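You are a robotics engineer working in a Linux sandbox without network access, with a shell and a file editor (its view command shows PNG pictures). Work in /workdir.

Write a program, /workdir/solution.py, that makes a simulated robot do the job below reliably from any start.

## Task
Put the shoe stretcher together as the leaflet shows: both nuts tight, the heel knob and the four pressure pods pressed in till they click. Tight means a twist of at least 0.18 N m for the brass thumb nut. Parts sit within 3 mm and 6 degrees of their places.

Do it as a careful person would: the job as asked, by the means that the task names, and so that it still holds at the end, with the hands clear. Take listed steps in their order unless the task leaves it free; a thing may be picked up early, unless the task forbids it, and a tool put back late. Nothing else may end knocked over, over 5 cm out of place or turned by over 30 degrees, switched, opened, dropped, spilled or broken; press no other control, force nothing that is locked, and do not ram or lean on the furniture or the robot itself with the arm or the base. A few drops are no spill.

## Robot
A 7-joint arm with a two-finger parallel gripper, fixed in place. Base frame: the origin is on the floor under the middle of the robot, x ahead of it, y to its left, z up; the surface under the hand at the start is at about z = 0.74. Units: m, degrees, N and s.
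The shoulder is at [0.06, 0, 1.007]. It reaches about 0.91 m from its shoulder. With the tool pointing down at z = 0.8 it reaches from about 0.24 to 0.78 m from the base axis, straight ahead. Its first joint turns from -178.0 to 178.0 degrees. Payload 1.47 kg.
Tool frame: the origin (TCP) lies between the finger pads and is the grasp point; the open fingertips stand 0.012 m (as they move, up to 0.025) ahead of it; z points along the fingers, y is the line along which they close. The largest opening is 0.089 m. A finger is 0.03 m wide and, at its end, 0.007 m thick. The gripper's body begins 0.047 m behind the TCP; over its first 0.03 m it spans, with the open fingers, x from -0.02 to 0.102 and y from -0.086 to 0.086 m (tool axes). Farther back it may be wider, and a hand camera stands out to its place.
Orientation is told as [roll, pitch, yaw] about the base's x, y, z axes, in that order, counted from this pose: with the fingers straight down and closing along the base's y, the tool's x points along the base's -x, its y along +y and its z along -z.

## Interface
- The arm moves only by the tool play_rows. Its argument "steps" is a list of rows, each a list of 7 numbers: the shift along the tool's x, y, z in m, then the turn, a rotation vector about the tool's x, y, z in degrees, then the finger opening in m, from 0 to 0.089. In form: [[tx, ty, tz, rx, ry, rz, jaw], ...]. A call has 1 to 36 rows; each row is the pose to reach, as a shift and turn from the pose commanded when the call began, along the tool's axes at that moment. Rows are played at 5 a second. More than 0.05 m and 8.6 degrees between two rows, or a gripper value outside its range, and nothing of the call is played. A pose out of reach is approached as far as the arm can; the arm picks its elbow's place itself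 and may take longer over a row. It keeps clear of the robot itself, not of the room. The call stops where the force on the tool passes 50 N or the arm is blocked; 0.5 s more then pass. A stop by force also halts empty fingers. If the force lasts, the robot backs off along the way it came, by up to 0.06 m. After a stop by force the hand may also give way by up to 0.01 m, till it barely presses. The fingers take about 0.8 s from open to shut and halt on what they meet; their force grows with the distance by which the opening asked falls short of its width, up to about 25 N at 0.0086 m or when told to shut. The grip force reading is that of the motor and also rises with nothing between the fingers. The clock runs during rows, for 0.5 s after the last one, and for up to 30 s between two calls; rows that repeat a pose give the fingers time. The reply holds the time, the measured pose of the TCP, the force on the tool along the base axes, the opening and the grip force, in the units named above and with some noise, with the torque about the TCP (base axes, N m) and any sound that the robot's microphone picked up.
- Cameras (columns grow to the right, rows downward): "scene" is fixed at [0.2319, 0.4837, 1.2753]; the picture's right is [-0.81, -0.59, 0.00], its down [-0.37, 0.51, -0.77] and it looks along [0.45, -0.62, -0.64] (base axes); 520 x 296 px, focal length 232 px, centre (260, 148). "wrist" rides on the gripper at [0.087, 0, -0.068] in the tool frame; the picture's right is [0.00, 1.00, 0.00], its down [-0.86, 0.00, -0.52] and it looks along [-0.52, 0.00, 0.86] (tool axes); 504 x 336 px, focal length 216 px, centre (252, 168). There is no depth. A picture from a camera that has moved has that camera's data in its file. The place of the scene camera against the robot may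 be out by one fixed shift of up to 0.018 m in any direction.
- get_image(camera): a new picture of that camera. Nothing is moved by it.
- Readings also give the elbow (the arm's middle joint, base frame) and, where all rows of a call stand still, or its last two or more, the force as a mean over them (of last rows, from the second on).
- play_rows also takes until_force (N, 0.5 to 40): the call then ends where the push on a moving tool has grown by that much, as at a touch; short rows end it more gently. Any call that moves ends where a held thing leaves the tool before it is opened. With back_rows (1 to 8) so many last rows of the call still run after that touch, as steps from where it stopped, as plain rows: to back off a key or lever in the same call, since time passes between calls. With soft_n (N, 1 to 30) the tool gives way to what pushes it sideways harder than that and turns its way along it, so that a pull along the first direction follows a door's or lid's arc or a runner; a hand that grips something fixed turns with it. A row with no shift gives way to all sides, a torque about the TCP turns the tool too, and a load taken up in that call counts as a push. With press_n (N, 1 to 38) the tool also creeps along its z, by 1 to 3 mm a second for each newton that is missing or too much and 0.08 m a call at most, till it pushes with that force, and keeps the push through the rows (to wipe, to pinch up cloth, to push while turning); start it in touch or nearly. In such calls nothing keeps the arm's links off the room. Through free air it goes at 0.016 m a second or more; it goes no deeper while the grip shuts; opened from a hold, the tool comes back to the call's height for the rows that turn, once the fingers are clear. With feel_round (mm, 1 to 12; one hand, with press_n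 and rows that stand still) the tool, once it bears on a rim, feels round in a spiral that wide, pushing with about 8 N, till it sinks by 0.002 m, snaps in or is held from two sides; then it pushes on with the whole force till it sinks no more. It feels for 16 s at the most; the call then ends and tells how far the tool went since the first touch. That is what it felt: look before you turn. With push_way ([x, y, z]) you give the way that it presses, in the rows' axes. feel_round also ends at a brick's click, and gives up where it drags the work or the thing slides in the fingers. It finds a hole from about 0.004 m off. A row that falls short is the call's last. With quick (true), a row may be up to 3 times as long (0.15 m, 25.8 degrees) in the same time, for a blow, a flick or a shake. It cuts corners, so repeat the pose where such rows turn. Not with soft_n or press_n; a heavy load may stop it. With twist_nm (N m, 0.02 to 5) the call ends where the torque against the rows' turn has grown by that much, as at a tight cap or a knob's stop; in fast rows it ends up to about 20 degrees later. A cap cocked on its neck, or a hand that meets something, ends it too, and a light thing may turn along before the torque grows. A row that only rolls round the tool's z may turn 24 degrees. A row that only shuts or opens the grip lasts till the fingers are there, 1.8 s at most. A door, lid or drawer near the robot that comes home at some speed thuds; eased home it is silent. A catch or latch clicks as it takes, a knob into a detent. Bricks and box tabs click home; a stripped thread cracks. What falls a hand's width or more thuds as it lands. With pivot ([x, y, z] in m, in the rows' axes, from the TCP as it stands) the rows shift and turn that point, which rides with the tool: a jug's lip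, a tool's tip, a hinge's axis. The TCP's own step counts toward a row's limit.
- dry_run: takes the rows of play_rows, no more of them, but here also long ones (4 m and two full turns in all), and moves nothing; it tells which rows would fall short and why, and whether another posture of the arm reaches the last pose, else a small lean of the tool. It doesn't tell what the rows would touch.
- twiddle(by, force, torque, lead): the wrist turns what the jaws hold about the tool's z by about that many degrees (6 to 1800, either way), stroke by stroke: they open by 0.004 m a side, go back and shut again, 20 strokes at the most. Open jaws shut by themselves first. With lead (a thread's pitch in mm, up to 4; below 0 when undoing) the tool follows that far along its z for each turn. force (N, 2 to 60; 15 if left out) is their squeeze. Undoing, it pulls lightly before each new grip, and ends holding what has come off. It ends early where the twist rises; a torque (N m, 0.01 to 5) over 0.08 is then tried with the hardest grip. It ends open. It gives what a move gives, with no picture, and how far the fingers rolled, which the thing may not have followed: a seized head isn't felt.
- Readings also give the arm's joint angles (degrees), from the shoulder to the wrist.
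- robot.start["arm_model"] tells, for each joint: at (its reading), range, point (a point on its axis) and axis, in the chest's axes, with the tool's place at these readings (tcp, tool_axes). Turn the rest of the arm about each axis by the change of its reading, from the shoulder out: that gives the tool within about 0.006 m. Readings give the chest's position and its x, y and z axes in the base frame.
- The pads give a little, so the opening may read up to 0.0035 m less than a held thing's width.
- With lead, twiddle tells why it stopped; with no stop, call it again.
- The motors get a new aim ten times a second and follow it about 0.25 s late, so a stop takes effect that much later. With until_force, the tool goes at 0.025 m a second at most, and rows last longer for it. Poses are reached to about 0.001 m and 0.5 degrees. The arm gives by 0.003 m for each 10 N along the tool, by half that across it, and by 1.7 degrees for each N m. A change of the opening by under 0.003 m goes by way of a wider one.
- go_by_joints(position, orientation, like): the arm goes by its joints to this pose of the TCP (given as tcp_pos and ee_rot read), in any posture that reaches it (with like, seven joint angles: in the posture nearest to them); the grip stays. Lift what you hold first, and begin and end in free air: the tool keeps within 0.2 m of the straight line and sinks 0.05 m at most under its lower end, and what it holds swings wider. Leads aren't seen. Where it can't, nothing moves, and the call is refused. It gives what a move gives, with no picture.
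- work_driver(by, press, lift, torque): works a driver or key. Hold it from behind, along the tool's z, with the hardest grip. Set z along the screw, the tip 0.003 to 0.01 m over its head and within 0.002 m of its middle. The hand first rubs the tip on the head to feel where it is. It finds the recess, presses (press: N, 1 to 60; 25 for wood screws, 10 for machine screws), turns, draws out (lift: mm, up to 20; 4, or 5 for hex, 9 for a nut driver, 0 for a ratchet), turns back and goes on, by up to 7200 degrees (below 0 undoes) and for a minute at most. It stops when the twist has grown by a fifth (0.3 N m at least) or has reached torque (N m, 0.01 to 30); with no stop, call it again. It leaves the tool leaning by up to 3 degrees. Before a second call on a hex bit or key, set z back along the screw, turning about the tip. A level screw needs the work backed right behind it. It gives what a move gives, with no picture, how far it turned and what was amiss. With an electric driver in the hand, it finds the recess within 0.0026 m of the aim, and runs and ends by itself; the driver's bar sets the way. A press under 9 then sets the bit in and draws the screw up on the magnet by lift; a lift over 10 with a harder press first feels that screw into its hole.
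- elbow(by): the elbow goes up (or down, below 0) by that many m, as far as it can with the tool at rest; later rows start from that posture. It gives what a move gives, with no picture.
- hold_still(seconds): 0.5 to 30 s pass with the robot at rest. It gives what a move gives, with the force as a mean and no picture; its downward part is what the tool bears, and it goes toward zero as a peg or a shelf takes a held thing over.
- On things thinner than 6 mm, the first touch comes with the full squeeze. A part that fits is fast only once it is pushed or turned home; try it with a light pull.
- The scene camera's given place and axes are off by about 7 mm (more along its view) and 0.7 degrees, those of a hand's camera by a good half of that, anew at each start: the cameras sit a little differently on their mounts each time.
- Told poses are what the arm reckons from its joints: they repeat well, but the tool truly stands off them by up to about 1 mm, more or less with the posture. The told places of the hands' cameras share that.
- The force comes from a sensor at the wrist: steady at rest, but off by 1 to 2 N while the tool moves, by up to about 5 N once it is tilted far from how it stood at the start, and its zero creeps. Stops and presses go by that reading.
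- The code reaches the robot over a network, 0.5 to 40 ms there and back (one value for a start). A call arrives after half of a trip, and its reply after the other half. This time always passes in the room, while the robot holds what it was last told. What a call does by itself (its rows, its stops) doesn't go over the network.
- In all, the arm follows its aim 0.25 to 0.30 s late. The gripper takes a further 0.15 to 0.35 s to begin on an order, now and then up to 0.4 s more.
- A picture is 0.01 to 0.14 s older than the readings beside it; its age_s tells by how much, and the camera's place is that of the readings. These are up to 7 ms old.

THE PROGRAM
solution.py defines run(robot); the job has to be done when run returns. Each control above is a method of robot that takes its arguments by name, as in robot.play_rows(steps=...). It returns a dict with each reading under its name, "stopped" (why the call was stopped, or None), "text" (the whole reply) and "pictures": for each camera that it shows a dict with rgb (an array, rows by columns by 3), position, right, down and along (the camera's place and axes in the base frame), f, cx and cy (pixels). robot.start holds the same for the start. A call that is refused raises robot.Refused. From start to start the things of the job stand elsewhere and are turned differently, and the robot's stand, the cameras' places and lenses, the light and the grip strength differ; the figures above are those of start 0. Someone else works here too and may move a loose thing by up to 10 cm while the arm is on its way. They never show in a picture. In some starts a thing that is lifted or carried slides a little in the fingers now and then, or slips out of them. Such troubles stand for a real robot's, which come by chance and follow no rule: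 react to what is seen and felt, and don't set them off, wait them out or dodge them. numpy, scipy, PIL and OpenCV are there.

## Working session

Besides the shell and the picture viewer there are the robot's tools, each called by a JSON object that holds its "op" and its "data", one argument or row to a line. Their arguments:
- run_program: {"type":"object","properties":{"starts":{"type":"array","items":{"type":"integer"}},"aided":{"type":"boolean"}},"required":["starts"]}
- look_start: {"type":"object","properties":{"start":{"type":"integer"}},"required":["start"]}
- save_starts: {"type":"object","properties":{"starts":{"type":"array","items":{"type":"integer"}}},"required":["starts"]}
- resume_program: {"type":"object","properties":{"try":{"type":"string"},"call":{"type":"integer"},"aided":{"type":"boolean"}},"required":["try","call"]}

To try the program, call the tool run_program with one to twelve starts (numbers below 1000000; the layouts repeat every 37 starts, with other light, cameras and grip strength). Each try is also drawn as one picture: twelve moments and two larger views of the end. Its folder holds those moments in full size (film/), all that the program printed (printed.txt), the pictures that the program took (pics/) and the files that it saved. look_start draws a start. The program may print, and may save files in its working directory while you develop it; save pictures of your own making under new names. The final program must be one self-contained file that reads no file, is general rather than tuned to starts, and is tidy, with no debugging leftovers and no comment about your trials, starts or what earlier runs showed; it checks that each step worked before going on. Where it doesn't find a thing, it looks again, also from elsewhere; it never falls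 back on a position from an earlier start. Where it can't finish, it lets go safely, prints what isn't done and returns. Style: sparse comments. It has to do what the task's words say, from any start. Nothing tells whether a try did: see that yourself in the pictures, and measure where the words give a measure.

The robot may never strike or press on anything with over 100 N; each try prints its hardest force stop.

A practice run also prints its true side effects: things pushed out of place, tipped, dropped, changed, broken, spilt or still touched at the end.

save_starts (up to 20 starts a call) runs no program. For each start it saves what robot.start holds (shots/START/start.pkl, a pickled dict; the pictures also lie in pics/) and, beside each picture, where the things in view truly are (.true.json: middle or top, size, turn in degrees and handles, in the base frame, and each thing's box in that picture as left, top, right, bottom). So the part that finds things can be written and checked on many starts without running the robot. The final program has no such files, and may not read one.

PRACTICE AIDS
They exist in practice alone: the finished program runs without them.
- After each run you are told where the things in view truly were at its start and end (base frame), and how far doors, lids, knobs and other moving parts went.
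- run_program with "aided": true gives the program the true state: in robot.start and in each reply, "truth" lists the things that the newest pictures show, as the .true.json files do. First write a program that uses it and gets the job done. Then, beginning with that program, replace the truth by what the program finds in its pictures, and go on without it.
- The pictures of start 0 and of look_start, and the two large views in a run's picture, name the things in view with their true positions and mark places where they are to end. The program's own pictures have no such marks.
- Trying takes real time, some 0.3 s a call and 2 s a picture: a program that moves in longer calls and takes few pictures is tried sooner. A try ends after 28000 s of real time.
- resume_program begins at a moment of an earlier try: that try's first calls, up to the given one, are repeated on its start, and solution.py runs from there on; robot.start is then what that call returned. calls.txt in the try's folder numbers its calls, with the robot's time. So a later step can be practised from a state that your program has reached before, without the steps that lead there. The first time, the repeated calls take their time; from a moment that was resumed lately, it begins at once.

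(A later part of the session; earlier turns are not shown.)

```bash
cd /workdir; cat dev/src/g_plan.py dev/src/h_pilot.py
```

```text
# ---------------------------------------------------------------- choosing grips

REGRIP = 4.0


@cache
def holds(shape):
    """Every way to hold a part: the tool's pose in the part's frame, the width held, and a cost."""
    poses, widths, costs = [], [], []
    for rank, (corners, axis, width) in enumerate(shape.grips):
        middle = corners.mean(0)
        patch = np.unique(np.vstack(corners[:, None] + corners) / 2, axis=0)
        sides = [*range(-12, 13, 2), *[-24, -18, 18, 24] * int(np.ptp(corners) > 18)]
        offsets = box(sides, [0], np.arange(-6, 14, 1.5) - tip(width))
        for sign, angle in product((1, -1), range(0, 360, 5)):
            turn = swing(Y, axis) @ ry(angle) @ rz(90 - 90 * sign)
            on_pad = (patch - middle) @ turn[:3, :3] - offsets[:, None]
            depth = np.minimum(15 - np.abs(on_pad[..., 0]), tip(width) - on_pad[..., 2]).max(1)
            nearest = ((shape.points - middle) @ turn[:3, 2]).min() - offsets[:, 2]
            good = (depth >= 3) & (nearest > -41)
            block = np.tile(turn, (good.sum(), 1, 1))
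            block[:, :3, 3] = middle + offsets[good] @ turn[:3, :3].T
            poses.append(block)
            widths.append(np.full(len(block), width))
            blind = 1.0 * (shape is SPINDLE and turn[0, 0] > 0)
            costs.append(16 / depth[good] + 0.06 * (np.abs(offsets[good, 0]) + offsets[good, 2] + tip(width))
                         + blind + 0.8 * (rank > 0))
    return np.vstack(poses), np.concatenate(widths), np.concatenate(costs)


def strain(shape, T, relief=None):
    """What each hold costs, by the hand's slant, with the part at T; infinite where the hand has no room."""
    poses, widths, _ = holds(shape)
    up = T[2] @ poses
    pitch, roll = np.degrees(np.arctan2(up[:, 0], -up[:, 2])), np.degrees(np.arcsin(np.clip(up[:, 1], -1, 1)))
    cost = 0.025 * np.abs(pitch) + 0.05 * np.maximum(pitch - 60, 0) + 0.06 * np.abs(roll)
    cost[(pitch < -38) | (pitch > 78) | (np.abs(roll) > 40)] = np.inf
    for width in set(widths):
        index = np.flatnonzero((widths == width) & np.isfinite(cost))
        pieces = fingers(width + 4)
        tips = np.vstack([box((-15.5, -8, 0, 8, 15.5), np.unique(p[:, 1]), [tip(width)]) for p in pieces[:2]])
        body = np.vstack(pieces[4:] + PALM)
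        room = np.minimum((up[index, :3] @ tips.T).min(1) - 1.2, (up[index, :3] @ body.T).min(1) - 5) + up[index, 3]
        cost[index[room < 0]] = np.inf
        if relief is not None:
            index = index[room >= 0]
            tools = T @ poses[index]
            points = tips @ tools[:, :3, :3].transpose(0, 2, 1) + tools[:, None, :3, 3]
            cost[index[(points[..., 2] - relief[cell_of(points)]).min(1) < 1]] = np.inf
    return cost


def alike(shape, T):
    """The poses that are the same as T for a part with this symmetry."""
    poses = [T @ twin for twin in shape.twins]
    if shape.axis is None:
        return poses
    if abs(T[2, :3] @ shape.axis) > 0.97:
        return [P @ pose(shape.axis * spin) for P in poses for spin in range(0, 360, 15)]
    side = np.cross(Y, shape.axis)
    return [P @ pose(shape.axis * (bearing([P[2, :3] @ side, P[2, 1]]) + spin)) for P in poses for spin in (0, -12, 12, 180, 168, 192)]


class Planner:
    """Finds a grip that takes a part to its seat, or else to a spot where it can be gripped better."""

    def __init__(self, world, kinematics, thing, seat):
        self.world, self.kinematics, self.thing, self.shape = world, kinematics, thing, thing.shape
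        self.relief = cv2.dilate(world.relief([thing]), disc(1))
        self.poses, self.widths, self.costs = holds(self.shape)
        self.seats = [(T, self.usable(T) * 4) for T in alike(self.shape, seat)]
        self.rests = [strain(self.shape, rest) for rest in self.shape.rests]
        direct = np.min([cost for _, cost in self.seats], axis=0)
        direct[direct > 2.6] = np.inf
        onward = np.full(len(self.rests), np.inf)
        for _ in range(4):
            self.ends = np.array([direct] + [rest + REGRIP + more for rest, more in zip(self.rests, onward)])
            totals = [rest + self.costs + self.ends.min(0) for rest in self.rests]
            onward, self.next_holds = np.min(totals, axis=1), np.argmin(totals, axis=1)

    def usable(self, T):
        cost = strain(self.shape, T, self.relief)
        index = np.flatnonzero(np.isfinite(cost))
        cost[index[~self.kinematics.in_reach(shift(0, 0, LIFT) @ T @ self.poses[index])]] = np.inf
        return cost

    def opening(self, T, hold):
        """How wide the fingers can open round the part at T; 0 if the hand cannot be there."""
        tool, width = T @ self.poses[hold], int(self.widths[hold])
        fits = [gap for gap in (width + 4, width + 8, width + 13) if clearance(tool, hand_skin(gap), self.relief) > 0.5]
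        if fits and all(self.kinematics.solve(shift(0, 0, z) @ tool) is not None for z in (0, LIFT)):
            return max(fits)
        return 0

    def end_for(self, end, hold, T):
        """Where the part, taken from T, can be let go, and how wide the fingers may open there."""
        def turning(P):
            heading = wrap(bearing((P @ self.poses[hold])[:3, 0]) - bearing(P[:3, 3] - SHOULDER))
            return norm(turn_of(inv(T) @ P)) + abs(heading)

        if end == 0:
            groups = [[seat for seat, cost in self.seats if cost[hold] < self.ends[0, hold] + 0.5]]
        else:
            groups = [[shift(*spot) @ rz(yaw) @ self.shape.rests[end - 1] for yaw in range(0, 360, 30)]
                      for spot in self.world.free_spots(self.thing)]
        for places in groups:
            found = [(place, self.opening(place, hold)) for place in sorted(places, key=turning)]
            for place, gap in sorted(found, key=lambda option: -option[1]):
                if gap and (end == 0 or self.opening(place, self.next_holds[end - 1])):
                    return place, gap
        return None

    def plan(self, shunned=()):
        starts, options = alike(self.shape, self.thing.T), []
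        for k, T in enumerate(starts):
            tools = T @ self.poses
            heading = np.degrees(np.arctan2(tools[:, 1, 0], tools[:, 0, 0])) - bearing(T[:3, 3] - SHOULDER)
            total = self.usable(T) + self.costs + self.ends + 0.003 * np.abs(wrap(heading))
            for tool in shunned:
                total += 3 * ((norm(tools[:, :3, 3] - tool[:3, 3], axis=1) < 8) & (abs(tools[:, :3, 1] @ tool[:3, 1]) > .9))
            options += [(total[end, hold], k, end, hold) for end, hold in np.argwhere(total < total.min() + 12)]
        failures = [0] * len(self.ends)
        for _, k, end, hold in sorted(options)[:20000]:
            gap = failures[end] < 25 and self.opening(starts[k], hold)
            found = gap and self.end_for(end, hold, starts[k])
            if found:
                return Plan(starts[k], self.poses[hold], self.widths[hold], gap, *found, end == 0)
            failures[end] += bool(gap) * (1 if end == 0 else 5)
        return None


Plan = namedtuple('Plan', 'start hold width gap end end_gap seats')


# ---------------------------------------------------------------- getting about and looking

def backed(T, distance):
    """T drawn back upward, in the plane between the fingers."""
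    way = UP - T[:3, 1] * T[2, 1]
    return shift(*way / norm(way) * distance) @ T


class Pilot:
    """Moves the hand round what stands on the table, and keeps the picture of the table up to date."""

    def __init__(self, robot):
        self.arm, self.world = Arm(robot), World()
        self.kinematics = self.arm.kinematics
        self.bed = self.held = self.hold = self.width = None

    def route(self, goal):
        """Up, across above everything on the way, and down to the goal."""
        arm, joints = self.arm, self.kinematics.solve(goal)
        if joints is None:
            raise Setback('a place is out of reach')
        body = hand_skin(int(max(arm.gap, arm.jaw)))
        if self.held:
            body = np.vstack([body, apply(inv(self.hold), part_skin(self.held.shape))])
        loose = [t.shape.points[:, 2].max() for t in self.world.all(*PARTS) if not t.mounted and t is not self.held]
        relief = np.maximum(cv2.dilate(self.world.relief([self.held]), disc(7)), max([25, *loose]))
        count = int(np.abs(joints - arm.joints).max() / 3) + 2
        path = [arm.T, *(self.kinematics.forward(q)[0] for q in np.linspace(arm.joints, joints, count)[1:-1]), goal]
        safe = maximum_filter1d([T[2, 3] + 14 - clearance(T, body, relief) for T in path], 5)
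        safe = np.maximum(safe, np.linspace(arm.T[2, 3], goal[2, 3], count))
        safe = np.minimum(np.maximum.accumulate(safe), np.maximum.accumulate(safe[::-1])[::-1])
        path = [self.kinematics.drawn_in(shift(0, 0, z - T[2, 3]) @ T) for T, z in zip(path, safe)]
        lifts = [shift(0, 0, min(z - T[2, 3], LIFT)) @ T for T, z in [(arm.T, safe[0]), (goal, safe[-1])]]
        return [self.kinematics.drawn_in(lifts[0]), *path, self.kinematics.drawn_in(lifts[1]), goal]

    def go(self, path, stride, **options):
        self.arm.follow(path, stride, **options)
        self.check_grip()

    def check_grip(self):
        if self.held and ('left the tool' in self.arm.stopped or self.arm.gap < self.width - 4):
            raise Setback('it slipped out of the fingers')

    def travel(self, goal):
        for lean in (45, 10, 10):
            self.arm.raise_elbow(lean)
            self.go(self.route(goal), 22 if self.held else 36)
            if apart(self.arm.T, goal) < 4:
                return
            if self.arm.stopped:
                break
        raise Setback('the arm did not get there')

    def aimed(self, spot, heading, pitch, distance):
        """The tool pose that points the camera at the spot."""
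        T = rz(heading) @ ry(-pitch) @ DOWN
        eye = T @ self.arm.mount
        return shift(*spot - eye[:3, 3] - distance * eye[:3, 2]) @ T

    def roomy(self, T, relief):
        return clearance(T, hand_skin(int(OPEN)), relief) > 15 and self.kinematics.solve(T) is not None

    def views_from(self, poses):
        views, self.arm.jaw = [], OPEN
        for T in poses:
            self.travel(T)
            self.arm.await_fingers()
            views.append(self.arm.look())
        return views

    def views_of(self, spot, distance=170, count=3):
        """Pictures of a spot from places well apart, with the hand turned as little as may be."""
        relief, side = np.maximum(cv2.dilate(self.world.relief(), disc(7)), 45), bearing(spot - SHOULDER)
        now = wrap(bearing((swing(self.arm.T[:3, 2], -UP) @ self.arm.T)[:3, 0]) - side)
        options = product([now, *range(-150, 151, 30)], (0, 15, 30, 45, 60, -15), (1, 1.25, 1.5))
        for turn, pitch, far in sorted(options, key=lambda o: abs(o[0] - now) / 5 + abs(o[1]) + 150 * o[2]):
            T = self.aimed(spot, side + turn, pitch, distance * far)
            offsets = np.array([(0, -0.38, 0), (0, 0.38, 0), (-0.4, 0, 0)][:count]) * distance * far
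            poses = [shift(*apply(rz(side + turn), offset)) @ T for offset in offsets]
            if all(self.roomy(P, relief) for P in poses):
                return self.views_from(poses)
        raise Setback('there is no place to look from')

    def sweep(self, side, offset=0):
        """Pictures of all the table within reach, round the given bearing."""
        stations = [(a, 595, 36) for a in range(-60, 61, 30)] + [(a, 315, 15) for a in (54, 18, -18, -54)]
        return self.views_from(self.overlooking(side + offset + a, radius, pitch) for a, radius, pitch in stations)

    def overlooking(self, side, radius=595, pitch=36):
        return self.aimed(SHOULDER + apply(rz(side), X * radius), side, pitch, 410)

    def get_bearings(self):
        """Finds the bed, learns from it how the camera sits, and then finds the parts."""
        coarse = PLAN[::3, ::3]
        for side in (0, 50, -50, 100, -100):
            self.arm.swing_to(self.overlooking(side, 500, 25))
            view = self.arm.look()
            green = (Mosaic([view], coarse)([view.colour('green')]) > 0.5) & (norm(coarse - SHOULDER, axis=2) < 750)
            if green.sum() > 300:
                break
        else:
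            raise Unfinished('the stretcher bed is not to be seen')
        side = bearing(np.median(coarse[green], axis=0) - SHOULDER)
        survey = self.sweep(side)
        self.world.find_table(survey)
        self.world.scan(survey, colours=['green'])
        if not self.world.all(BED):
            raise Unfinished('the stretcher bed is not to be made out')
        self.bed = self.world.all(BED)[0]
        self.bed.mounted, relief = True, cv2.dilate(self.world.relief(), disc(20))
        poses = [self.aimed(apply(self.bed.T, (x, 0, 15)), side + turn, 0, distance)
                 for x, turn, distance in [(0, -135, 250), (60, -50, 205), (-70, 45, 205), (20, 135, 215)]]
        close = self.views_from(T for T in poses if self.roomy(T, relief))
        self.bed.T = calibrate(self.arm, self.bed.T, close + [view for view in survey if view.sees(self.bed.middle)])
        self.world.scan(survey)

    def track_bed(self, views):
        """Follows the bed, which is loose, with all that is mounted on it. False if the views do not show it."""
        riders = [t for t in self.world.things if t.mounted]
        others = [(t.shape, t.T) for t in riders if t is not self.bed]
        if self.held:
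            others.append((self.held.shape, self.arm.T @ inv(self.hold)))
        found = max((judge(BED, refine(BED, self.bed.T, views, FLAT, spans, others), views, others)
                     for spans in [(4, 3, 2, 2), (20, 14, 9, 6, 4, 3, 2, 2)]), key=lambda thing: thing.quality)
        if found.quality > SURE:
            self.world.move(riders, found.T @ inv(self.bed.T))
        return found.quality > SURE

    def refind_bed(self):
        views, fresh = self.views_of(self.bed.middle, 330), World()
        fresh.scan(views, self.bed.middle, 250, colours=['green'])
        for found in fresh.all(BED)[:1]:
            self.world.move([t for t in self.world.things if t.mounted], found.T @ inv(self.bed.T))
        self.track_bed(views)

    def inspect(self, spot, distance=170, afresh=None):
        views = self.views_of(spot, distance)
        if (np.abs(apply(inv(self.bed.T), spot)[:2]) < (200, 100)).all() and not self.track_bed(views):
            self.refind_bed()
        self.world.scan(views, spot, 0.7 * distance, afresh)

    def find(self, shape, last):
        """A loose part of this shape, seen from close by; last is where one was last known to be."""
        for search in range(5):
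            tried = []
            while leads := [spot for spot in self.world.leads(shape, last) if all(norm(spot - t) > 25 for t in tried)]:
                tried.append(leads[0])
                with suppress(Setback):
                    self.inspect(leads[0], shape.sight, shape.colour)
                    near = [t for t in self.world.loose(shape) if norm(t.middle - leads[0]) < 45]
                    if near:
                        return min(near, key=lambda thing: norm(thing.middle - leads[0]))
                if search == 0 and not self.world.loose(shape):
                    break
            if search == 0:
                with suppress(Setback):
                    self.inspect(tried[0] if tried else last, 320)
            elif search < 4:
                self.world.scan(self.sweep(bearing(self.bed.middle - SHOULDER), (15, -15, 0)[search - 1]))
        raise Unfinished('it is not to be found')
```

```bash
cd /workdir; cat dev/src/i_job.py; cat dev/wrap.py
```

```text
# ---------------------------------------------------------------- the job

# seat: the part's pose on the bed; entry: how far above it the part first engages;
# slack: how far above it the fingers let go; crown: where on the part to press it down
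Step = namedtuple('Step', 'shape seat entry slack crown')
STEPS = [Step(WEDGE, shift(75, 0, 15), 5.5, 0, (12, 0, 27)),
         Step(SPINDLE, shift(-60, 0, 33), 13, 0, (-18, 0, 3.7)),
         Step(HEEL, shift(-100, 0, 15), 22, 0, (0, 0, 45)),
         Step(LEFT_TOE, shift(24, 26, 15), 56.5, 12, (26, 0, 36)),
         Step(RIGHT_TOE, shift(24, -26, 15), 56.5, 12, (26, 0, 36)),
         Step(LINK, shift(24, 0, 51) @ rz(90), 20.5, 7, (0, 0, 7)),
         *(Step(NUT, shift(24, y, 58), 13.5, 5.5, None) for y in (26, -26)),
         Step(KNOB, shift(-100, 0, 52), PEG, 2, (0, 0, 22.8)),
         *(Step(BLUE, shift(68, y, 43), PEG, 2, (0, 0, 21)) for y in (26, -26)),
         *(Step(ORANGE, shift(106, y, 43), PEG, 2, (0, 0, 21)) for y in (20, -20))]
PLUGS = (KNOB, BLUE, ORANGE)
SLIDE = np.eye(6)[[0, 2, 4]]


class Fitter(Pilot):
    def pick(self, thing, plan):
        arm, tool = self.arm, plan.start @ plan.hold
        arm.jaw = plan.gap
        self.travel(backed(tool, LIFT))
        arm.await_fingers()
        others = self.world.before(thing.middle, thing)
        again = fitted([(thing.shape, plan.start)], [arm.look()], FLAT, others)
        if again.quality < 0.35 or norm(again.middle - thing.middle) > 3.5:
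            raise Setback('it is no longer where it was')
        self.go([tool], 4, until_force=4)
        if arm.stopped:
            if apart(arm.T, tool) > 3:
                raise Setback('the fingers met something')
            tool = shift(0, 0, arm.T[2, 3] + 1 - tool[2, 3]) @ tool
            self.go([tool], 4)
        arm.settle(tool)
        arm.grip(0)
        if abs(arm.gap - plan.width) > 4:
            arm.grip(plan.gap)
            raise Setback('the fingers did not close on it')
        gripped = fitted([(thing.shape, plan.start)], [arm.look()], FLAT, others)
        self.held, self.width = thing, arm.gap
        self.hold = inv(gripped.T if gripped.quality > 0.4 else plan.start) @ arm.T
        self.go([shift(0, 0, 15) @ arm.T], 5)

    def measure_hold(self, view):
        """Notes whether the part has slid in the fingers. False if it cannot be made out."""
        shape, tool = self.held.shape, self.arm.T
        T, pads = tool @ inv(self.hold), apply(tool, UP * (tip(self.width) - 6))
        guesses = [(shape, shift(0, 0, -sag) @ about(pads, pose(tool[:3, 1] * tilt)) @ T)
                   for sag in (0, 4) for tilt in np.array([0, -1, 1]) * min(12, 400 / shape.radius)]
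        same, slid = judge(shape, T, [view]), fitted(guesses, [view], SLIDE, axes=tool)
        if slid.quality > same.quality + 0.05:
            self.hold = inv(slid.T) @ tool
        return max(same.quality, slid.quality) > 0.35

    def release(self, gap):
        self.held.T = self.arm.T @ inv(self.hold)
        self.held = None
        self.arm.grip(gap)
        self.go([backed(self.arm.T, LIFT)], 12)

    def insert(self, step, plan):
        arm, seat = self.arm, inv(self.bed.T) @ shift(0, 0, -step.slack) @ plan.end

        def tool(height):
            return shift(0, 0, height) @ self.bed.T @ seat @ self.hold

        def short():
            return arm.T[2, 3] - tool(step.slack)[2, 3] > 1.8

        for _ in range(3):
            self.travel(tool(step.entry + 10))
            arm.heard = ''
            view = arm.look()
            if not self.measure_hold(view) or not self.track_bed([view]):
                raise Setback('it or the bed cannot be made out')
            self.go([tool(step.entry + 10), tool(step.entry + 3)], 4)
            arm.settle(tool(step.entry + 3))
            self.go([tool(step.slack - 0.5)], 1.5, until_force=3)
            if short():
                arm.press(8, feel_round=4)
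                self.check_grip()
            if not short():
                return self.release(plan.end_gap)
            self.go([shift(0, 0, tool(step.entry + 10)[2, 3] - arm.T[2, 3]) @ arm.T], 4)
        raise Setback('it does not go in')

    def lay_down(self, place, gap):
        """Sets the held part on the table."""
        self.travel(shift(0, 0, 20) @ place @ self.hold)
        self.measure_hold(self.arm.look())
        tool = place @ self.hold
        room = apply(tool, hand_skin(int(gap)))[:, 2].min()
        self.go([shift(0, 0, 12) @ tool, shift(0, 0, max(-0.5, 0.5 - room)) @ tool], 2, until_force=2.5)
        self.release(gap)

    def upright_at(self, point, gap):
        """A pose with the fingertips at the point, pointing down, with room for the hand."""
        relief, now = self.world.relief(), bearing(self.arm.T[:3, 0])
        poses = [shift(*point + UP * tip(gap)) @ rz(now + turn) @ DOWN for turn in sorted(range(-180, 180, 15), key=abs)]
        solved = [(T, self.kinematics.solve(T)) for T in poses]
        usable = [T for T, joints in solved if joints is not None and abs(joints[6] - self.arm.joints[6]) < 185]
        if not usable:
            raise Setback('the bed is out of reach')
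        return max(usable, key=lambda T: min(clearance(T, hand_skin(gap), cv2.dilate(relief, disc(1))), -3) // 3)

    def push_down(self, thing, step, force):
        """Presses on the part with the shut fingertips."""
        arm = self.arm
        crown = apply(self.bed.T @ step.seat, step.crown)
        proud = thing.middle[2] - apply(self.bed.T @ step.seat, step.shape.middle)[2]
        tool, arm.jaw = self.upright_at(crown + UP * max(proud, 0), 0), 0
        self.travel(shift(0, 0, 15) @ tool)
        arm.await_fingers()
        self.go([shift(0, 0, 3) @ tool], 4, until_force=4)
        self.go([shift(0, 0, -max(proud, 0) - 1) @ tool], 1.5, until_force=3)
        arm.press(force, rows=8)
        self.go([shift(0, 0, 25) @ arm.T], 10)

    def tighten(self, thing, step):
        """Runs the nut down its stud; True once it takes the twist."""
        arm, stud = self.arm, (self.bed.T @ step.seat)[:3, 3]
        tool, arm.jaw = self.upright_at(stud + UP * np.clip(thing.middle[2] - stud[2] - 3, 2.5, 9), 26), 38
        self.travel(shift(0, 0, 20) @ tool)
        arm.await_fingers()
        self.go([tool], 3, until_force=4)
        arm.settle(tool)
        for _ in range(6):
            arm.twiddle()
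            if arm.stopped:
                break
        tight = 'torque asked' in arm.stopped
        arm.grip(38)
        self.go([shift(0, 0, 30) @ arm.T], 10)
        return tight

    def misfit(self, thing, step):
        """Looks at a part that was put on; how far it is beside its seat, and how far above."""
        views = self.views_of(apply(self.bed.T @ step.seat, step.shape.middle), step.shape.sight, 2)
        if not self.track_bed(views):
            self.refind_bed()
        seat = self.bed.T @ step.seat
        others = [(t.shape, t.T) for t in self.world.all(*PARTS) if t.mounted and t is not thing]
        found = fitted([(step.shape, shift(0, 0, z) @ seat) for z in {0, step.slack}], views, LEVEL, others)
        if found.quality < 0.4:
            raise Setback('it is not in its place')
        thing.T = found.T
        off = found.middle - apply(seat, step.shape.middle)
        return norm(off[:2]), off[2]

    def fasten(self, thing, step):
        beside, above = self.misfit(thing, step)
        for force in (12, 22, 32):
            if beside > 2.5 or above > step.entry - 1.5:
                break
            if step.shape is NUT:
                fast = self.tighten(thing, step)
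            elif step.shape in PLUGS:
                self.push_down(thing, step, force)
                fast = 'snap' in self.arm.heard or 'click' in self.arm.heard or force > 30
            elif above > 1.5:
                self.push_down(thing, step, force)
                fast = True
            else:
                return
            beside, above = self.misfit(thing, step)
            if fast and beside < 2.5 and above < 1.5:
                return
        raise Setback('it does not sit right')

    def recover(self):
        """Frees the hand after a setback; gives the place where a part left it, if one did."""
        arm, thing = self.arm, self.held
        if thing:
            thing.T = arm.T @ inv(self.hold)
            arm.grip(0)
            self.width = arm.gap
            if arm.gap > 3:
                with suppress(Setback):
                    self.put_aside()
            if self.held:
                self.release(arm.gap + 10)
            self.world.things.remove(thing)
            return thing.middle * [1, 1, 0]
        self.go([self.kinematics.drawn_in(backed(arm.T, 25))], 10)
        return None

    def put_aside(self):
        thing, gap = self.held, int(self.arm.gap) + 10
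        relief = cv2.dilate(self.world.relief([thing]), disc(3))
        for spot in self.world.free_spots(thing):
            turn = rz(bearing(spot - SHOULDER) - bearing(thing.middle - SHOULDER))
            place = shift(*spot) @ thing.shape.laid(turn @ thing.T)
            tool = shift(0, 0, 20) @ place @ self.hold
            if clearance(tool, hand_skin(gap), relief) > 10 and self.kinematics.solve(tool) is not None:
                return self.lay_down(place, gap)

    def mount(self, step):
        last, shunned, reason = self.bed.middle, [], 'it could not be turned the right way up'
        for _ in range(14):
            try:
                thing = self.find(step.shape, last)
                seat = shift(0, 0, step.slack) @ self.bed.T @ step.seat
                plan = Planner(self.world, self.kinematics, thing, seat).plan(shunned)
                last = thing.middle
                if not plan:
                    raise Setback('there is no way to grip it')
                shunned.append(plan.start @ plan.hold)
                self.pick(thing, plan)
                if plan.seats:
                    self.insert(step, plan)
                    last = thing.middle
                    self.fasten(thing, step)
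                    thing.T, thing.mounted = self.bed.T @ step.seat, True
                    return
                self.lay_down(plan.end, plan.end_gap)
                last = thing.middle
            except Setback as setback:
                reason, spot = setback, self.recover()
                if spot is not None:
                    last = spot
                    with suppress(Setback):
                        self.inspect(spot, 260)
        raise Unfinished(reason)


def run(robot):
    fitter, done = Fitter(robot), 0
    try:
        fitter.get_bearings()
        for step in STEPS:
            fitter.mount(step)
            done += 1
    except (Unfinished, Setback, robot.Refused) as reason:
        print(f'Not fitted: {", ".join(step.shape.name for step in STEPS[done:])}. For the first of these: {reason}.')
    with suppress(Setback, robot.Refused):
        fitter.recover()
        fitter.go([fitter.kinematics.drawn_in(shift(0, 0, 80) @ fitter.arm.T)], 25)


# ======== development wrapper
import pickle as _pk, time as _tm, traceback as _tb
np.set_printoptions(precision=1, suppress=True, linewidth=200)
_L = open('log.txt', 'w'); _S = open('shots.pk', 'wb'); _D = dict(n=0, t=0, depth=0, truth=None, F=None)
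_STD = {'stopped','text','time','tcp_pos','ee_rot','force','moment','finger_gap','gripper_force','joint angles','elbow','chest position','chest axes','pictures','truth','arm_model',"joints allow a turn about the tool's z of",'mean force','stops so far'}
def _log(*a): print(f"{_D['t']:6.1f} c{_D.get('c',0)} #{_D['n']}", ' ' * _D['depth'], *a, file=_L, flush=True)
def _pz(T, sh): return f"{apply(T, sh.middle)} yaw {bearing(T[:3,0]):.1f} tilt {between(T[:3,2],UP) if sh is not SPINDLE else 90-between(T[:3,0],UP):.1f}"
def _tr(sh, at):
    c = [t for t in _D['truth'] or [] if 'centre' in t and all(w in t['name'] for w in sh.name.split()) and 'rest' not in t['name'] and 'rack' not in t['name']]
    if not c: return ''
    t = min(c, key=lambda t: norm(np.array(t['centre']) * 1000 - TABLE - at))
    return f"TRUE d{np.array(t['centre']) * 1000 - TABLE - at} yaw {t['yaw']} tilt {t['tilt']}"
_note = Arm.note
def note(self, r):
    _note(self, r); _D['t'] = r['time']; _D['c'] = _D.get('c', -1) + 1
    x = {k: v for k, v in r.items() if k not in _STD and not k.startswith('stopped in')}
    if r.get('stops so far') != _D.get('ss'): _D['ss'] = x['STOPS'] = r.get('stops so far')
    if r['stopped'] or x: _log('  ~', self.T[:3, 3], f'g{self.gap:.1f}', (r['stopped'] or '').split(';')[0].replace('the force on the tool changed by as much as was asked', 'touch'), x or '')
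Arm.note = note
def look(self):
    r = self.robot.get_image(camera='wrist'); _D['truth'] = r.get('truth'); F = _D['F']; _D['c'] += 1
    _pk.dump(dict(pic=r['pictures']['wrist'], T=self.T, gap=self.gap, mount=self.mount, truth=r.get('truth'), c=_D['c'], held=F.held and (F.held.shape.name, F.hold),
                  things=[(t.shape.name, t.T, t.mounted) for t in F.world.things]), _S); _S.flush(); _D['n'] += 1
    return View(r['pictures']['wrist'], self.T, self.gap, self)
Arm.look = look
def _wrap(cls, name, before=None, after=None):
    f = getattr(cls, name)
    def g(self, *a, **k):
        b = before(self, *a, **k) if before else None
        if isinstance(b, str): _log(name, b)
        t = _tm.process_time(); _D['depth'] += 1
        try: r = f(self, *a, **k)
        except Exception as e:
            if not hasattr(e, 'told'): e.told = 1; _log('!!', name, type(e).__name__, e)
            raise
        finally: _D['depth'] -= 1
        if after: _log(name, '->', after(self, r, b, *a, **k), f'[{_tm.process_time() - t:.1f}s]' * (_tm.process_time() - t > 4))
        return r
    setattr(cls, name, g)
def _sl(T): u = T[2, :3]; return round(np.degrees(np.arctan2(u[0], -u[2]))), round(np.degrees(np.arcsin(u[1])))
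def _w(W): return '; '.join(f'{t.shape.name} {t.middle.round()} t{between(t.T[:3,2],UP):.0f} q{t.quality:.2f}' for t in W.things if not t.mounted) + f' PUZ {[(c, p[:2].round().tolist()) for c, p in W.puzzles]}'
def _state(F):
    if _D['c'] > 60: return
    _pk.dump(dict(mount=F.arm.mount, grey=F.arm.grey, things=[(t.shape.name, t.T, t.mounted) for t in F.world.things], puzzles=F.world.puzzles, table=np.packbits(F.world.table), bare=np.packbits(F.world.bare), K=F.kinematics.__dict__), open(f"state{_D['c']}.pk", 'wb'))
def _d6(A, B): return f"{B[:3,3]-A[:3,3]} {turn_of(B @ inv(A))}"
_wrap(Pilot, 'get_bearings', None, lambda s, r, b: _w(s.world))
_wrap(Fitter, 'mount', lambda s, st: (_state(s), f'======== {st.shape.name}')[1])
_wrap(Pilot, 'inspect', None, lambda s, r, b, spot, d=170, a=None: f'{spot.round()} {d} ' + '; '.join(f'{t.shape.name} {t.middle.round()} t{between(t.T[:3,2],UP):.0f} q{t.quality:.2f}' for t in s.world.all(*PARTS) if not t.mounted and norm(t.middle - spot) < .7 * d and (a is None or t.shape.colour == a)) + f' {[(c, p[:2].round().tolist()) for c, p in s.world.puzzles if norm(p - spot) < .7 * d] or ""}')
_wrap(Pilot, 'find', None, lambda s, r, b, *a: f'{_pz(r.T, r.shape)} q{r.quality:.2f} {_tr(r.shape, r.middle)}')
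_wrap(Planner, 'plan', None, lambda s, p, b, *a: p and f'w{p.width:.0f} {_sl(p.start @ p.hold)}>{_sl(p.end @ p.hold)} at {apply(inv(p.hold), s.shape.middle)} g{p.gap},{p.end_gap} {"SEAT" if p.seats else "regrasp " + _pz(p.end, s.shape)}')
_wrap(Fitter, 'pick', None, lambda s, r, b, t, p: f'gap {s.width:.1f} off {_d6(inv(p.hold) @ shift(*t.shape.middle), inv(s.hold) @ shift(*t.shape.middle))}')
_wrap(Fitter, 'measure_hold', lambda s, v: s.hold.copy(), lambda s, r, b, v: f'{r} q{judge(s.held.shape, s.arm.T @ inv(b), [v]).quality:.2f} ' + (f'SLID q{judge(s.held.shape, s.arm.T @ inv(s.hold), [v]).quality:.2f} {_d6(inv(b) @ shift(*s.held.shape.middle), inv(s.hold) @ shift(*s.held.shape.middle))} ' if apart(b, s.hold) > 1e-3 else '') + _tr(s.held.shape, apply(s.arm.T @ inv(s.hold), s.held.shape.middle)))
_wrap(Pilot, 'track_bed', lambda s, v: s.bed.T.copy(), lambda s, r, b, v: f'{r} {(inv(b) @ s.bed.T)[:2, 3]} {turn_of(inv(b) @ s.bed.T)[2]:.2f}')
_wrap(Fitter, 'release', lambda s, g: 'at ' + _pz(inv(s.bed.T) @ s.arm.T @ inv(s.hold) @ shift(*-s.held.shape.middle), s.held.shape) + f' F{s.arm.force}')
_wrap(Fitter, 'misfit', None, lambda s, r, b, t, st: f'{np.array(r)} {_tr(t.shape, t.middle)}')
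_wrap(Arm, 'press', None, lambda s, r, b, *a, **k: f'{a} {k} {s.T[:3, 3]} tip {s.T[2, 3] - tip(s.gap):.1f} F{s.force}')
_wrap(Arm, 'raise_elbow', lambda s, lean: f'{s.joints}' if abs(s.joints[2]) > lean else None)
for _n in ('refind_bed', 'sweep', 'recover', 'put_aside', 'tighten'): _wrap(Fitter, _n, lambda s, *a: '')
_init = Pilot.__init__
def init(self, robot): _D['F'] = self; _init(self, robot)
Pilot.__init__ = init
_run = run
def run(robot):
    try: _run(robot)
    except Exception: _log(_tb.format_exc()); print(_tb.format_exc()[-600:])
    _log('END cpu', round(_tm.process_time())); print('time', _D['t'], 'pics', _D['n'], 'setbacks', open('log.txt').read().count('!!'))
```

```bash
cd /workdir; ls runs | tail -15; for s in 0 10 11 8 3 4 12; do echo == $s; grep -n -E '!!|SLID|regrasp|feel_round|END' runs/014_start$s/log.txt | cut -c1-200; done
```

```text
012_start37
013_start0
013_start2
014_start0
014_start1
014_start10
014_start11
014_start12
014_start3
014_start4
014_start5
014_start6
014_start7
014_start8
014_start9
== 0
18: 142.3 c72 #28   measure_hold -> True q0.66 SLID q0.77 [ 0.4 -0.  -1. ] [-0.   0.6  0. ] TRUE d[ 0.1 -0.2 -0.7] yaw -92.0 tilt 11 
29: 186.3 c100 #36   measure_hold -> True q0.57 SLID q0.68 [-1.1  0.   0.6] [ 0.  0. -0.] TRUE d[-0.5 -0.1  0.7] yaw -92.0 tilt 0 
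33: 211.3 c106 #36   press -> (8,) {'feel_round': 4} [414.8 -44.6  42. ] tip 20.0 F[-1.2  0.4  6.8] 
42: 243.8 c129 #44   measure_hold -> True q0.73 SLID q0.82 [-0.3  0.   0.6] [ 0.  -0.1 -0. ] TRUE d[-0.7  0.   0.7] yaw -92.0 tilt 0 
46: 272.7 c135 #44   press -> (8,) {'feel_round': 4} [ 443.  -212.    65.9] tip 41.9 F[0.1 0.  6.3] 
66: 357.0 c187 #60   measure_hold -> True q0.64 SLID q0.71 [-0.3  0.   0.6] [-0.  -0.1 -0. ] TRUE d[0.6 0.4 1. ] yaw -92.0 tilt 0 
70: 370.6 c193 #60   press -> (8,) {'feel_round': 4} [ 379.8 -208.3   65.9] tip 41.9 F[-1.8  0.7  4.2] 
95: 448.6 c247 #76   measure_hold -> True q0.02 SLID q0.84 [-0.6  0.   3.8] [0.  1.2 0. ] TRUE d[-0.6  0.2  0.9] yaw -74.0 tilt 0 
143: 930.4 c368 #106   measure_hold -> True q0.53 SLID q0.65 [ 0.9 -0.  -0.6] [ 0.   8.3 -0. ] TRUE d[-1.4  2.  -0.5] yaw -131.0 tilt 0 
147: 942.5 c371 #106   press -> (8,) {'feel_round': 4} [ 437.2 -212.8   78.2] tip 53.2 F[-0.1  1.2  7.4] 
159: 970.9 c394 #114    !! pick Setback it is no longer where it was
165: 984.8 c407 #120   plan -> w21 (-35, 0)>(13, 0) at [ 2.8 -0.  22.8] g29,34 regrasp [ 530.  -220.     8.9] yaw -60.0 tilt 42.2 
167:1003.6 c418 #123   measure_hold -> True q0.80 SLID q0.88 [ 1.8  0.  -0.8] [ 0.  12.5 -0. ] TRUE d[-0.6  0.7  0.3] yaw -169.0 tilt 42 
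172:1027.6 c436 #128    !! pick Setback it slipped out of the fingers
181:1057.8 c462 #137   measure_hold -> True q0.62 SLID q0.83 [ 2.1  0.  -2.9] [ -0.  -12.6  -0. ] TRUE d[-0.6  0.8 -0.1] yaw -131.0 tilt 5 
185:1070.7 c468 #137   press -> (8,) {'feel_round': 4} [ 362.9 -205.6   75.9] tip 50.9 F[-1.2 -1.9  7.2] 
190:1085.0 c477 #138   press -> (8,) {'feel_round': 4} [ 362.6 -205.6   75.8] tip 50.8 F[-2.  -1.7  7.2] 
195:1100.0 c486 #139   press -> (8,) {'feel_round': 4} [ 363.  -205.8   75.7] tip 50.7 F[-2.4 -1.2  7.6] 
205:1129.8 c508 #147    !! pick Setback the fingers met something
209:1137.3 c515 #150   plan -> w21 (12, 0)>(-8, 0) at [ 1.1  0.  19.9] g34,34 regrasp [530.  -70.    8.9] yaw -150.0 tilt 42.2 
211:1151.9 c526 #153   measure_hold -> True q0.62 SLID q0.68 [ 0.3 -0.  -0.6] [ 0.  -0.5  0. ] TRUE d[-0.4  0.4  0.7] yaw -91.0 tilt 42 
218:1179.6 c546 #159   measure_hold -> True q0.58 SLID q0.67 [-0.4 -0.1  0.6] [-0.   4.7  0. ] TRUE d[-0.   0.4  0.9] yaw -168.0 tilt 1 
233:1226.0 c583 #169   measure_hold -> True q0.62 SLID q0.83 [-3.5 -0.   3.9] [ 0.   1.9 -0. ] TRUE d[ 1.5 -1.8  4. ] yaw 164.0 tilt 1 
248:1274.7 c620 #179   measure_hold -> True q0.72 SLID q0.83 [-2.8 -0.   2.9] [-0.   2.4 -0. ] TRUE d[ 1.4 -0.5  3.3] yaw -86.0 tilt 1 
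252:1285.3 c626 #179   press -> (8,) {'feel_round': 4} [ 387.5 -245.3   76.6] tip 51.6 F[-0.9  0.7  6.2] 
261:1307.1 c643 #183  END cpu 111
== 10
8:  96.6 c44 #20   measure_hold -> True q0.45 SLID q0.58 [-1.4  0.   0.5] [-0.  -0.7  0. ] TRUE d[ 0.8 -0.7 -4. ] yaw -93.0 tilt 0 
12: 107.2 c50 #20   press -> (8,) {'feel_round': 4} [ 493.2 -257.9   53.3] tip 28.3 F[-1.2 -0.1  6. ] 
76: 352.7 c213 #68   press -> (8,) {'feel_round': 4} [ 520.8 -209.2   90.6] tip 65.7 F[-1.8  1.8  4.9] 
97: 560.3 c257 #78   press -> (8,) {'feel_round': 4} [ 469.8 -206.6   90.2] tip 65.3 F[-2.1  2.   5.7] 
116: 794.0 c304 #90   measure_hold -> True q0.73 SLID q0.85 [ 2.4 -0.  -2.3] [ 0.   0.6 -0. ] TRUE d[-1.1  0.6 -5.1] yaw 11.0 tilt 1 
120: 802.1 c310 #90   press -> (8,) {'feel_round': 4} [501.6 -83.4  86.8] tip 61.8 F[-1.  -0.2  5.3] 
132: 842.6 c342 #100   measure_hold -> True q0.57 SLID q0.65 [ 1.5 -0.  -2.7] [ 0.  -9.6  0. ] TRUE d[-0.5  1.7 -7.5] yaw 132.0 tilt 1 
136: 851.8 c348 #100   press -> (8,) {'feel_round': 4} [ 517.1 -249.6   79.8] tip 54.8 F[-1.3  1.1  6.6] 
148: 894.3 c381 #110   measure_hold -> True q0.60 SLID q0.67 [ 1.9  0.  -1.6] [-0.  8.  0.] TRUE d[-0.7  1.  -5.3] yaw 88.0 tilt 1 
152: 902.7 c387 #110   press -> (8,) {'feel_round': 4} [ 469.5 -252.2   79.7] tip 54.7 F[ 0.3 -0.5  5.6] 
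165: 942.7 c420 #120   measure_hold -> True q0.60 SLID q0.77 [-2.8 -0.   3.1] [0.  3.6 0. ] TRUE d[ 1.9 -2.6 -0.6] yaw -98.0 tilt 0 
169: 954.6 c425 #120   press -> (8,) {'feel_round': 4} [ 510.1 -290.8   79.9] tip 54.9 F[-0.2  0.2  7.7] 
180: 991.8 c454 #128    !! pick Setback the fingers did not close on it
185:1003.3 c467 #134   plan -> w16 (-30, 0)>(60, 0) at [-8.7 -0.  23.7] g29,29 regrasp [ 350.  -280.     7.8] yaw -120.0 tilt 90.0 
186:1016.0 c475 #135    !! pick Setback the fingers did not close on it
190:1022.3 c482 #138   plan -> w16 (-30, 0)>(60, 0) at [-8.7 -0.  23.7] g29,29 regrasp [ 350.  -280.     7.8] yaw -120.0 tilt 90.0 
191:1035.6 c490 #139    !! pick Setback the fingers did not close on it
195:1042.1 c497 #142   plan -> w16 (-30, 0)>(60, 0) at [-8.7 -0.  23.7] g29,29 regrasp [ 350.  -280.     7.8] yaw -120.0 tilt 90.0 
196:1055.0 c505 #143    !! pick Setback the fingers did not close on it
200:1061.4 c512 #146   plan -> w16 (-30, 0)>(60, 0) at [-8.7 -0.  23.7] g29,29 regrasp [ 350.  -280.     7.8] yaw -120.0 tilt 90.0 
201:1077.4 c520 #147    !! pick Setback the fingers did not close on it
205:1083.8 c527 #150   plan -> w16 (-30, 0)>(60, 0) at [-8.7 -0.  23.7] g29,29 regrasp [ 350.  -280.     7.8] yaw -120.0 tilt 90.0 
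207:1100.5 c535 #151    !! pick Setback the fingers did not close on it
213:1115.1 c548 #157   plan -> w16 (40, 0)>(2, 0) at [-2.9  0.  23. ] g29,29 regrasp [ 350.  -280.     7.8] yaw 180.0 tilt 52.0 
221:1146.9 c570 #164    !! pick Setback it is no longer where it was
225:1155.0 c577 #167   plan -> w16 (30, 0)>(-8, 0) at [-0.7  0.  21.2] g29,29 regrasp [ 350.  -280.     7.8] yaw 90.0 tilt 52.0 
227:1171.4 c588 #170   measure_hold -> True q0.72 SLID q0.82 [-3.   0.   2.9] [-0.  -1.3  0. ] TRUE d[-0.  -2.2 -1.7] yaw -129.0 tilt 52 
233:1186.5 c599 #174    !! pick Setback it is no longer where it was
237:1194.6 c606 #177   plan -> w16 (35, 0)>(-3, 0) at [-2.8  0.  21.4] g29,29 regrasp [ 350.  -280.     7.8] yaw 90.0 tilt 52.0 
239:1209.4 c617 #180   measure_hold -> True q0.71 SLID q0.82 [-1.8 -0.   2.1] [ 0.  -3.5 -0. ] TRUE d[ 0.3 -1.9 -2.7] yaw -127.0 tilt 52 
246:1236.1 c637 #186   measure_hold -> True q0.64 SLID q0.80 [-4.1  0.1  3.8] [-0.   5.1 -0. ] TRUE d[ 1.2 -2.1 -2. ] yaw -106.0 tilt 4 
250:1248.5 c643 #186   press -> (8,) {'feel_round': 4} [ 474.3 -306.8   77. ] tip 52.0 F[-0.3 -0.7  7.8] 
258:1270.0 c660 #190  END cpu 96
== 11
9:  76.1 c43 #18    !! pick Setback the fingers did not close on it
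26: 145.5 c95 #35   measure_hold -> True q0.51 SLID q0.56 [ 0.4 -0.  -0.6] [ 0.   0.6 -0. ] TRUE d[-0.8 -0.4 -3.3] yaw -50.0 tilt 11 
81: 364.1 c239 #75   press -> (8,) {'feel_round': 4} [397.  411.4  90.7] tip 65.8 F[ 0.8 -1.1  5.6] 
100: 580.7 c282 #85   press -> (8,) {'feel_round': 4} [357.3 378.3  90.7] tip 65.8 F[-0.8 -1.2  5. ] 
133: 845.0 c359 #105   press -> (8,) {'feel_round': 4} [425.4 378.9  79.6] tip 54.6 F[-1.2 -1.9  5.6] 
145: 885.8 c391 #115   measure_hold -> True q0.66 SLID q0.71 [-0.2 -0.   0.3] [0.  3.8 0. ] TRUE d[ 0.7 -0.6 -3. ] yaw 154.0 tilt 1 
183:1013.5 c489 #139  END cpu 70
== 8
14:  89.5 c52 #20   press -> (8,) {'feel_round': 4} [330.9 367.1  49.3] tip 24.3 F[ 0.5 -1.2  5.2] 
43: 185.7 c119 #41   plan -> w54 (35, 0)>(35, 0) at [-2.5 -0.   6.5] g67,67 regrasp [350.  620.   22.5] yaw 90.0 tilt 0.0 
45: 202.9 c129 #44   measure_hold -> True q0.55 SLID q0.63 [-1.1  0.   0.7] [ 0. -0. -0.] TRUE d[ 0.5 -0.2  0.6] yaw 90.0 tilt 0 
51: 233.4 c149 #50   measure_hold -> True q0.55 SLID q0.65 [-1.  -0.   0.9] [ 0.   0.2 -0. ] TRUE d[0.4 0.5 1.3] yaw 146.0 tilt 0 
65: 278.1 c179 #58   measure_hold -> True q0.79 SLID q0.86 [-0.3 -0.   0.7] [ 0.  -0.1 -0. ] TRUE d[-0.6  0.7  0.5] yaw 147.0 tilt 1 
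85: 361.6 c233 #74   measure_hold -> True q0.74 SLID q0.81 [-0.3  0.   0.7] [-0.  -0.1  0. ] TRUE d[-1.  -0.3  0.1] yaw 147.0 tilt 0 
143: 880.4 c376 #110   press -> (8,) {'feel_round': 4} [467.2 269.3  87.9] tip 62.9 F[ 0.2 -0.7  7.5] 
155: 918.6 c408 #120   measure_hold -> True q0.67 SLID q0.73 [ 1.9 -0.  -1.5] [ 0.  10.5 -0. ] TRUE d[-3.7 -0.4 -1.3] yaw -93.0 tilt 1 
159: 941.7 c414 #120   press -> (8,) {'feel_round': 4} [324.2 345.4  78.1] tip 53.1 F[ 0.9 -0.3  8.3] 
164: 967.6 c423 #121   press -> (8,) {'feel_round': 4} [324.5 345.9  78. ] tip 53.0 F[ 0.7 -0.5  8.3] 
169: 988.4 c432 #122   press -> (8,) {'feel_round': 4} [324.5 344.4  78.3] tip 53.3 F[1.  0.3 8.4] 
172: 994.2 c436 #123     measure_hold -> True q0.80 SLID q0.87 [-2.6 -0.   2.1] [-0.  -6.5 -0. ] TRUE d[-0.6 -0.   1.1] yaw -56.0 tilt 10 
193:1075.3 c499 #142   measure_hold -> True q0.64 SLID q0.71 [ 2.2 -0.  -1.6] [-0.  10.7  0. ] TRUE d[-3.  -0.2 -1. ] yaw -16.0 tilt 1 
197:1098.6 c505 #142   press -> (8,) {'feel_round': 4} [352.8 387.9  78.1] tip 53.1 F[ 1.8 -0.4  8.4] 
202:1121.2 c514 #143   press -> (8,) {'feel_round': 4} [353.5 387.1  78.5] tip 53.5 F[1.1 0.  8.3] 
207:1146.8 c523 #144   press -> (8,) {'feel_round': 4} [352.2 388.   78. ] tip 53.0 F[ 2.1 -0.1  8.3] 
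220:1190.7 c554 #154   measure_hold -> True q0.52 SLID q0.76 [ 1.   0.  -1.8] [-0.   0.3  0. ] TRUE d[ 0.7 -1.7 -0.4] yaw -91.0 tilt 2 
224:1198.6 c560 #154   press -> (8,) {'feel_round': 4} [345.7 392.   77.3] tip 52.3 F[-1.5 -0.2  5.7] 
238:1242.8 c593 #164   measure_hold -> True q0.69 SLID q0.82 [-3.   0.   3.5] [-0.  3.  0.] TRUE d[ 1.8 -0.3  3.4] yaw -174.0 tilt 1 
253:1292.3 c630 #174   measure_hold -> True q0.74 SLID q0.85 [-2.4 -0.   2.9] [0.  1.6 0. ] TRUE d[ 0.9 -1.1  2.9] yaw 77.0 tilt 1 
263:1321.3 c653 #178  END cpu 90
== 3
12: 107.4 c51 #20   press -> (8,) {'feel_round': 4} [ 454.4 -215.4   48.7] tip 23.7 F[-0.8 -0.4  6.7] 
32: 181.9 c102 #36   measure_hold -> True q0.66 SLID q0.73 [-0.8  0.   0.7] [-0.   0.1  0. ] TRUE d[0.6 0.1 0.6] yaw -90.0 tilt 0 
42: 227.2 c130 #44   measure_hold -> True q0.70 SLID q0.81 [-0.4  0.   0.9] [0. 0. 0.] TRUE d[-0.2  0.4  0.7] yaw -90.0 tilt 0 
52: 269.9 c158 #52   measure_hold -> True q0.64 SLID q0.76 [-0.3  0.   0.8] [ 0.  0. -0.] TRUE d[0.5 0.4 0.5] yaw -90.0 tilt 1 
56: 288.2 c164 #52   press -> (8,) {'feel_round': 4} [ 425.9 -211.8   66.5] tip 42.5 F[-0.6 -0.2  5.5] 
120: 828.8 c325 #96   measure_hold -> True q0.76 SLID q0.82 [ 1.2 -0.  -0.9] [0.  1.1 0. ] TRUE d[-1.3  0.3 -0.7] yaw -164.0 tilt 2 
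134: 874.6 c362 #106   measure_hold -> True q0.54 SLID q0.63 [ 1.8 -0.  -1.1] [-0.  12.6  0. ] TRUE d[-1.8  2.4 -1.1] yaw -174.0 tilt 1 
138: 897.8 c368 #106   press -> (8,) {'feel_round': 4} [ 488.3 -214.4   78.9] tip 53.9 F[-0.2  0.7  7.6] 
139: 900.5 c371 #107   measure_hold -> True q0.45 SLID q0.67 [-2.1  0.   1.2] [  0.  -16.5   0. ] TRUE d[-0.8  0.7  0.2] yaw -172.0 tilt 25 
143: 924.5 c377 #107   press -> (8,) {'feel_round': 4} [ 478.2 -207.7   77.6] tip 52.6 F[1.3 0.2 7.2] 
170:1013.3 c448 #127   measure_hold -> True q0.64 SLID q0.80 [-3.5 -0.   4. ] [ 0.   2.6 -0. ] TRUE d[ 1.1 -2.4  4. ] yaw 124.0 tilt 0 
195:1093.6 c508 #141  END cpu 68
== 4
28: 160.3 c101 #36   measure_hold -> True q0.74 SLID q0.79 [-0.5 -0.   0.4] [-0.   0.2  0. ] TRUE d[ 0.4 -0.6  0.4] yaw -87.0 tilt 0 
43: 231.1 c135 #44   press -> (8,) {'feel_round': 4} [466.6  -5.7  66.2] tip 42.2 F[-0.5  0.   5.7] 
119: 822.7 c328 #96   measure_hold -> True q0.47 SLID q0.77 [ 1.4  0.  -0.6] [0.  0.2 0. ] TRUE d[-1.9  1.  -1.7] yaw -159.0 tilt 4 
142: 899.6 c390 #114   measure_hold -> True q0.61 SLID q0.67 [ 1.7 -0.  -1.4] [ 0.   8.1 -0. ] TRUE d[-0.9  1.4 -1.5] yaw 91.0 tilt 1 
146: 922.6 c396 #114   press -> (8,) {'feel_round': 4} [461.4  -5.5  77.8] tip 52.8 F[0.  0.1 7.4] 
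159: 965.2 c428 #124   measure_hold -> True q0.67 SLID q0.74 [ 1.2  0.  -0.8] [-0.   7.3  0. ] TRUE d[-0.9  0.7 -0.9] yaw 82.0 tilt 1 
163: 981.4 c434 #124   press -> (8,) {'feel_round': 4} [410.5  -8.6  77.6] tip 52.6 F[ 1.4 -0.1  7.4] 
177:1021.0 c467 #134   measure_hold -> True q0.59 SLID q0.73 [-2.4 -0.   2.8] [-0.   0.7 -0. ] TRUE d[ 1.2 -2.4  2.7] yaw 54.0 tilt 0 
181:1032.6 c473 #134   press -> (8,) {'feel_round': 4} [455.8 -42.2  76.3] tip 51.3 F[-2.3  1.   7.1] 
204:1102.2 c529 #148  END cpu 72
== 12
30: 154.9 c101 #36   measure_hold -> True q0.53 SLID q0.66 [-1.1  0.   0.7] [-0.   0.3  0. ] TRUE d[-0.2 -0.1  0.8] yaw -49.0 tilt 0 
34: 180.2 c107 #36   press -> (8,) {'feel_round': 4} [357.7 417.9  42.6] tip 20.6 F[-0.9  1.3  7. ] 
43: 230.5 c128 #44   measure_hold -> True q0.74 SLID q0.82 [-0.2 -0.   0.7] [ 0.   0.2 -0. ] TRUE d[-1.1 -0.3  1.2] yaw -49.0 tilt 0 
53: 273.3 c156 #52   measure_hold -> True q0.67 SLID q0.76 [-0.2 -0.   0.7] [-0.   0.2 -0. ] TRUE d[0.5 0.2 0.3] yaw -49.0 tilt 0 
73: 353.9 c212 #68   measure_hold -> True q0.73 SLID q0.83 [-1.5 -0.   1.5] [-0.   1.3 -0. ] TRUE d[1.2 1.1 1.2] yaw 162.0 tilt 0 
84: 391.7 c241 #78   measure_hold -> True q0.79 SLID q0.84 [-1.2  0.   1.3] [0.  1.5 0. ] TRUE d[1.  0.2 1.1] yaw 155.0 tilt 0 
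101: 597.5 c283 #88   measure_hold -> True q0.70 SLID q0.81 [-1.5 -0.   1.6] [0.  1.7 0. ] TRUE d[1.  1.  1.5] yaw -62.0 tilt 0 
105: 604.6 c286 #88   press -> (8,) {'feel_round': 4} [416.9 313.5  91.4] tip 66.5 F[-1.3 -0.5  5.8] 
124: 842.0 c329 #98   press -> (8,) {'feel_round': 4} [352.3 419.9  86.3] tip 61.3 F[-0.8 -0.1  8.1] 
136: 868.1 c350 #105   plan -> w21 (5, 0)>(5, 0) at [ 0.1  0.  17.5] g34,34 regrasp [680.  290.   10.5] yaw -0.0 tilt 180.0 
138: 883.6 c361 #108   measure_hold -> True q0.06 SLID q0.77 [-0.7 -0.  -1. ] [ -0.  -10.1   0. ] TRUE d[ 1.1  0.2 -1.5] yaw -25.0 tilt 1 
144: 908.1 c378 #114   measure_hold -> True q0.49 SLID q0.58 [-0.4  0.   0.6] [-0.   5.6 -0. ] TRUE d[0.7 0.3 0.6] yaw -17.0 tilt 2 
158: 957.1 c415 #124   measure_hold -> True q0.47 SLID q0.64 [ 0.6 -0.  -0.2] [ 0.   8.7 -0. ] TRUE d[-1.5  0.6 -0.8] yaw 6.0 tilt 1 
162: 974.7 c421 #124   press -> (8,) {'feel_round': 4} [449.6 280.2  77.7] tip 52.7 F[-1.2 -0.3  8.3] 
189:1063.4 c490 #144   measure_hold -> True q0.58 SLID q0.68 [ 0.4 -0.  -1.1] [-0.  -8.4  0. ] TRUE d[ 0.1 -0.9 -1. ] yaw 151.0 tilt 1 
200:1092.4 c512 #148  END cpu 98
```

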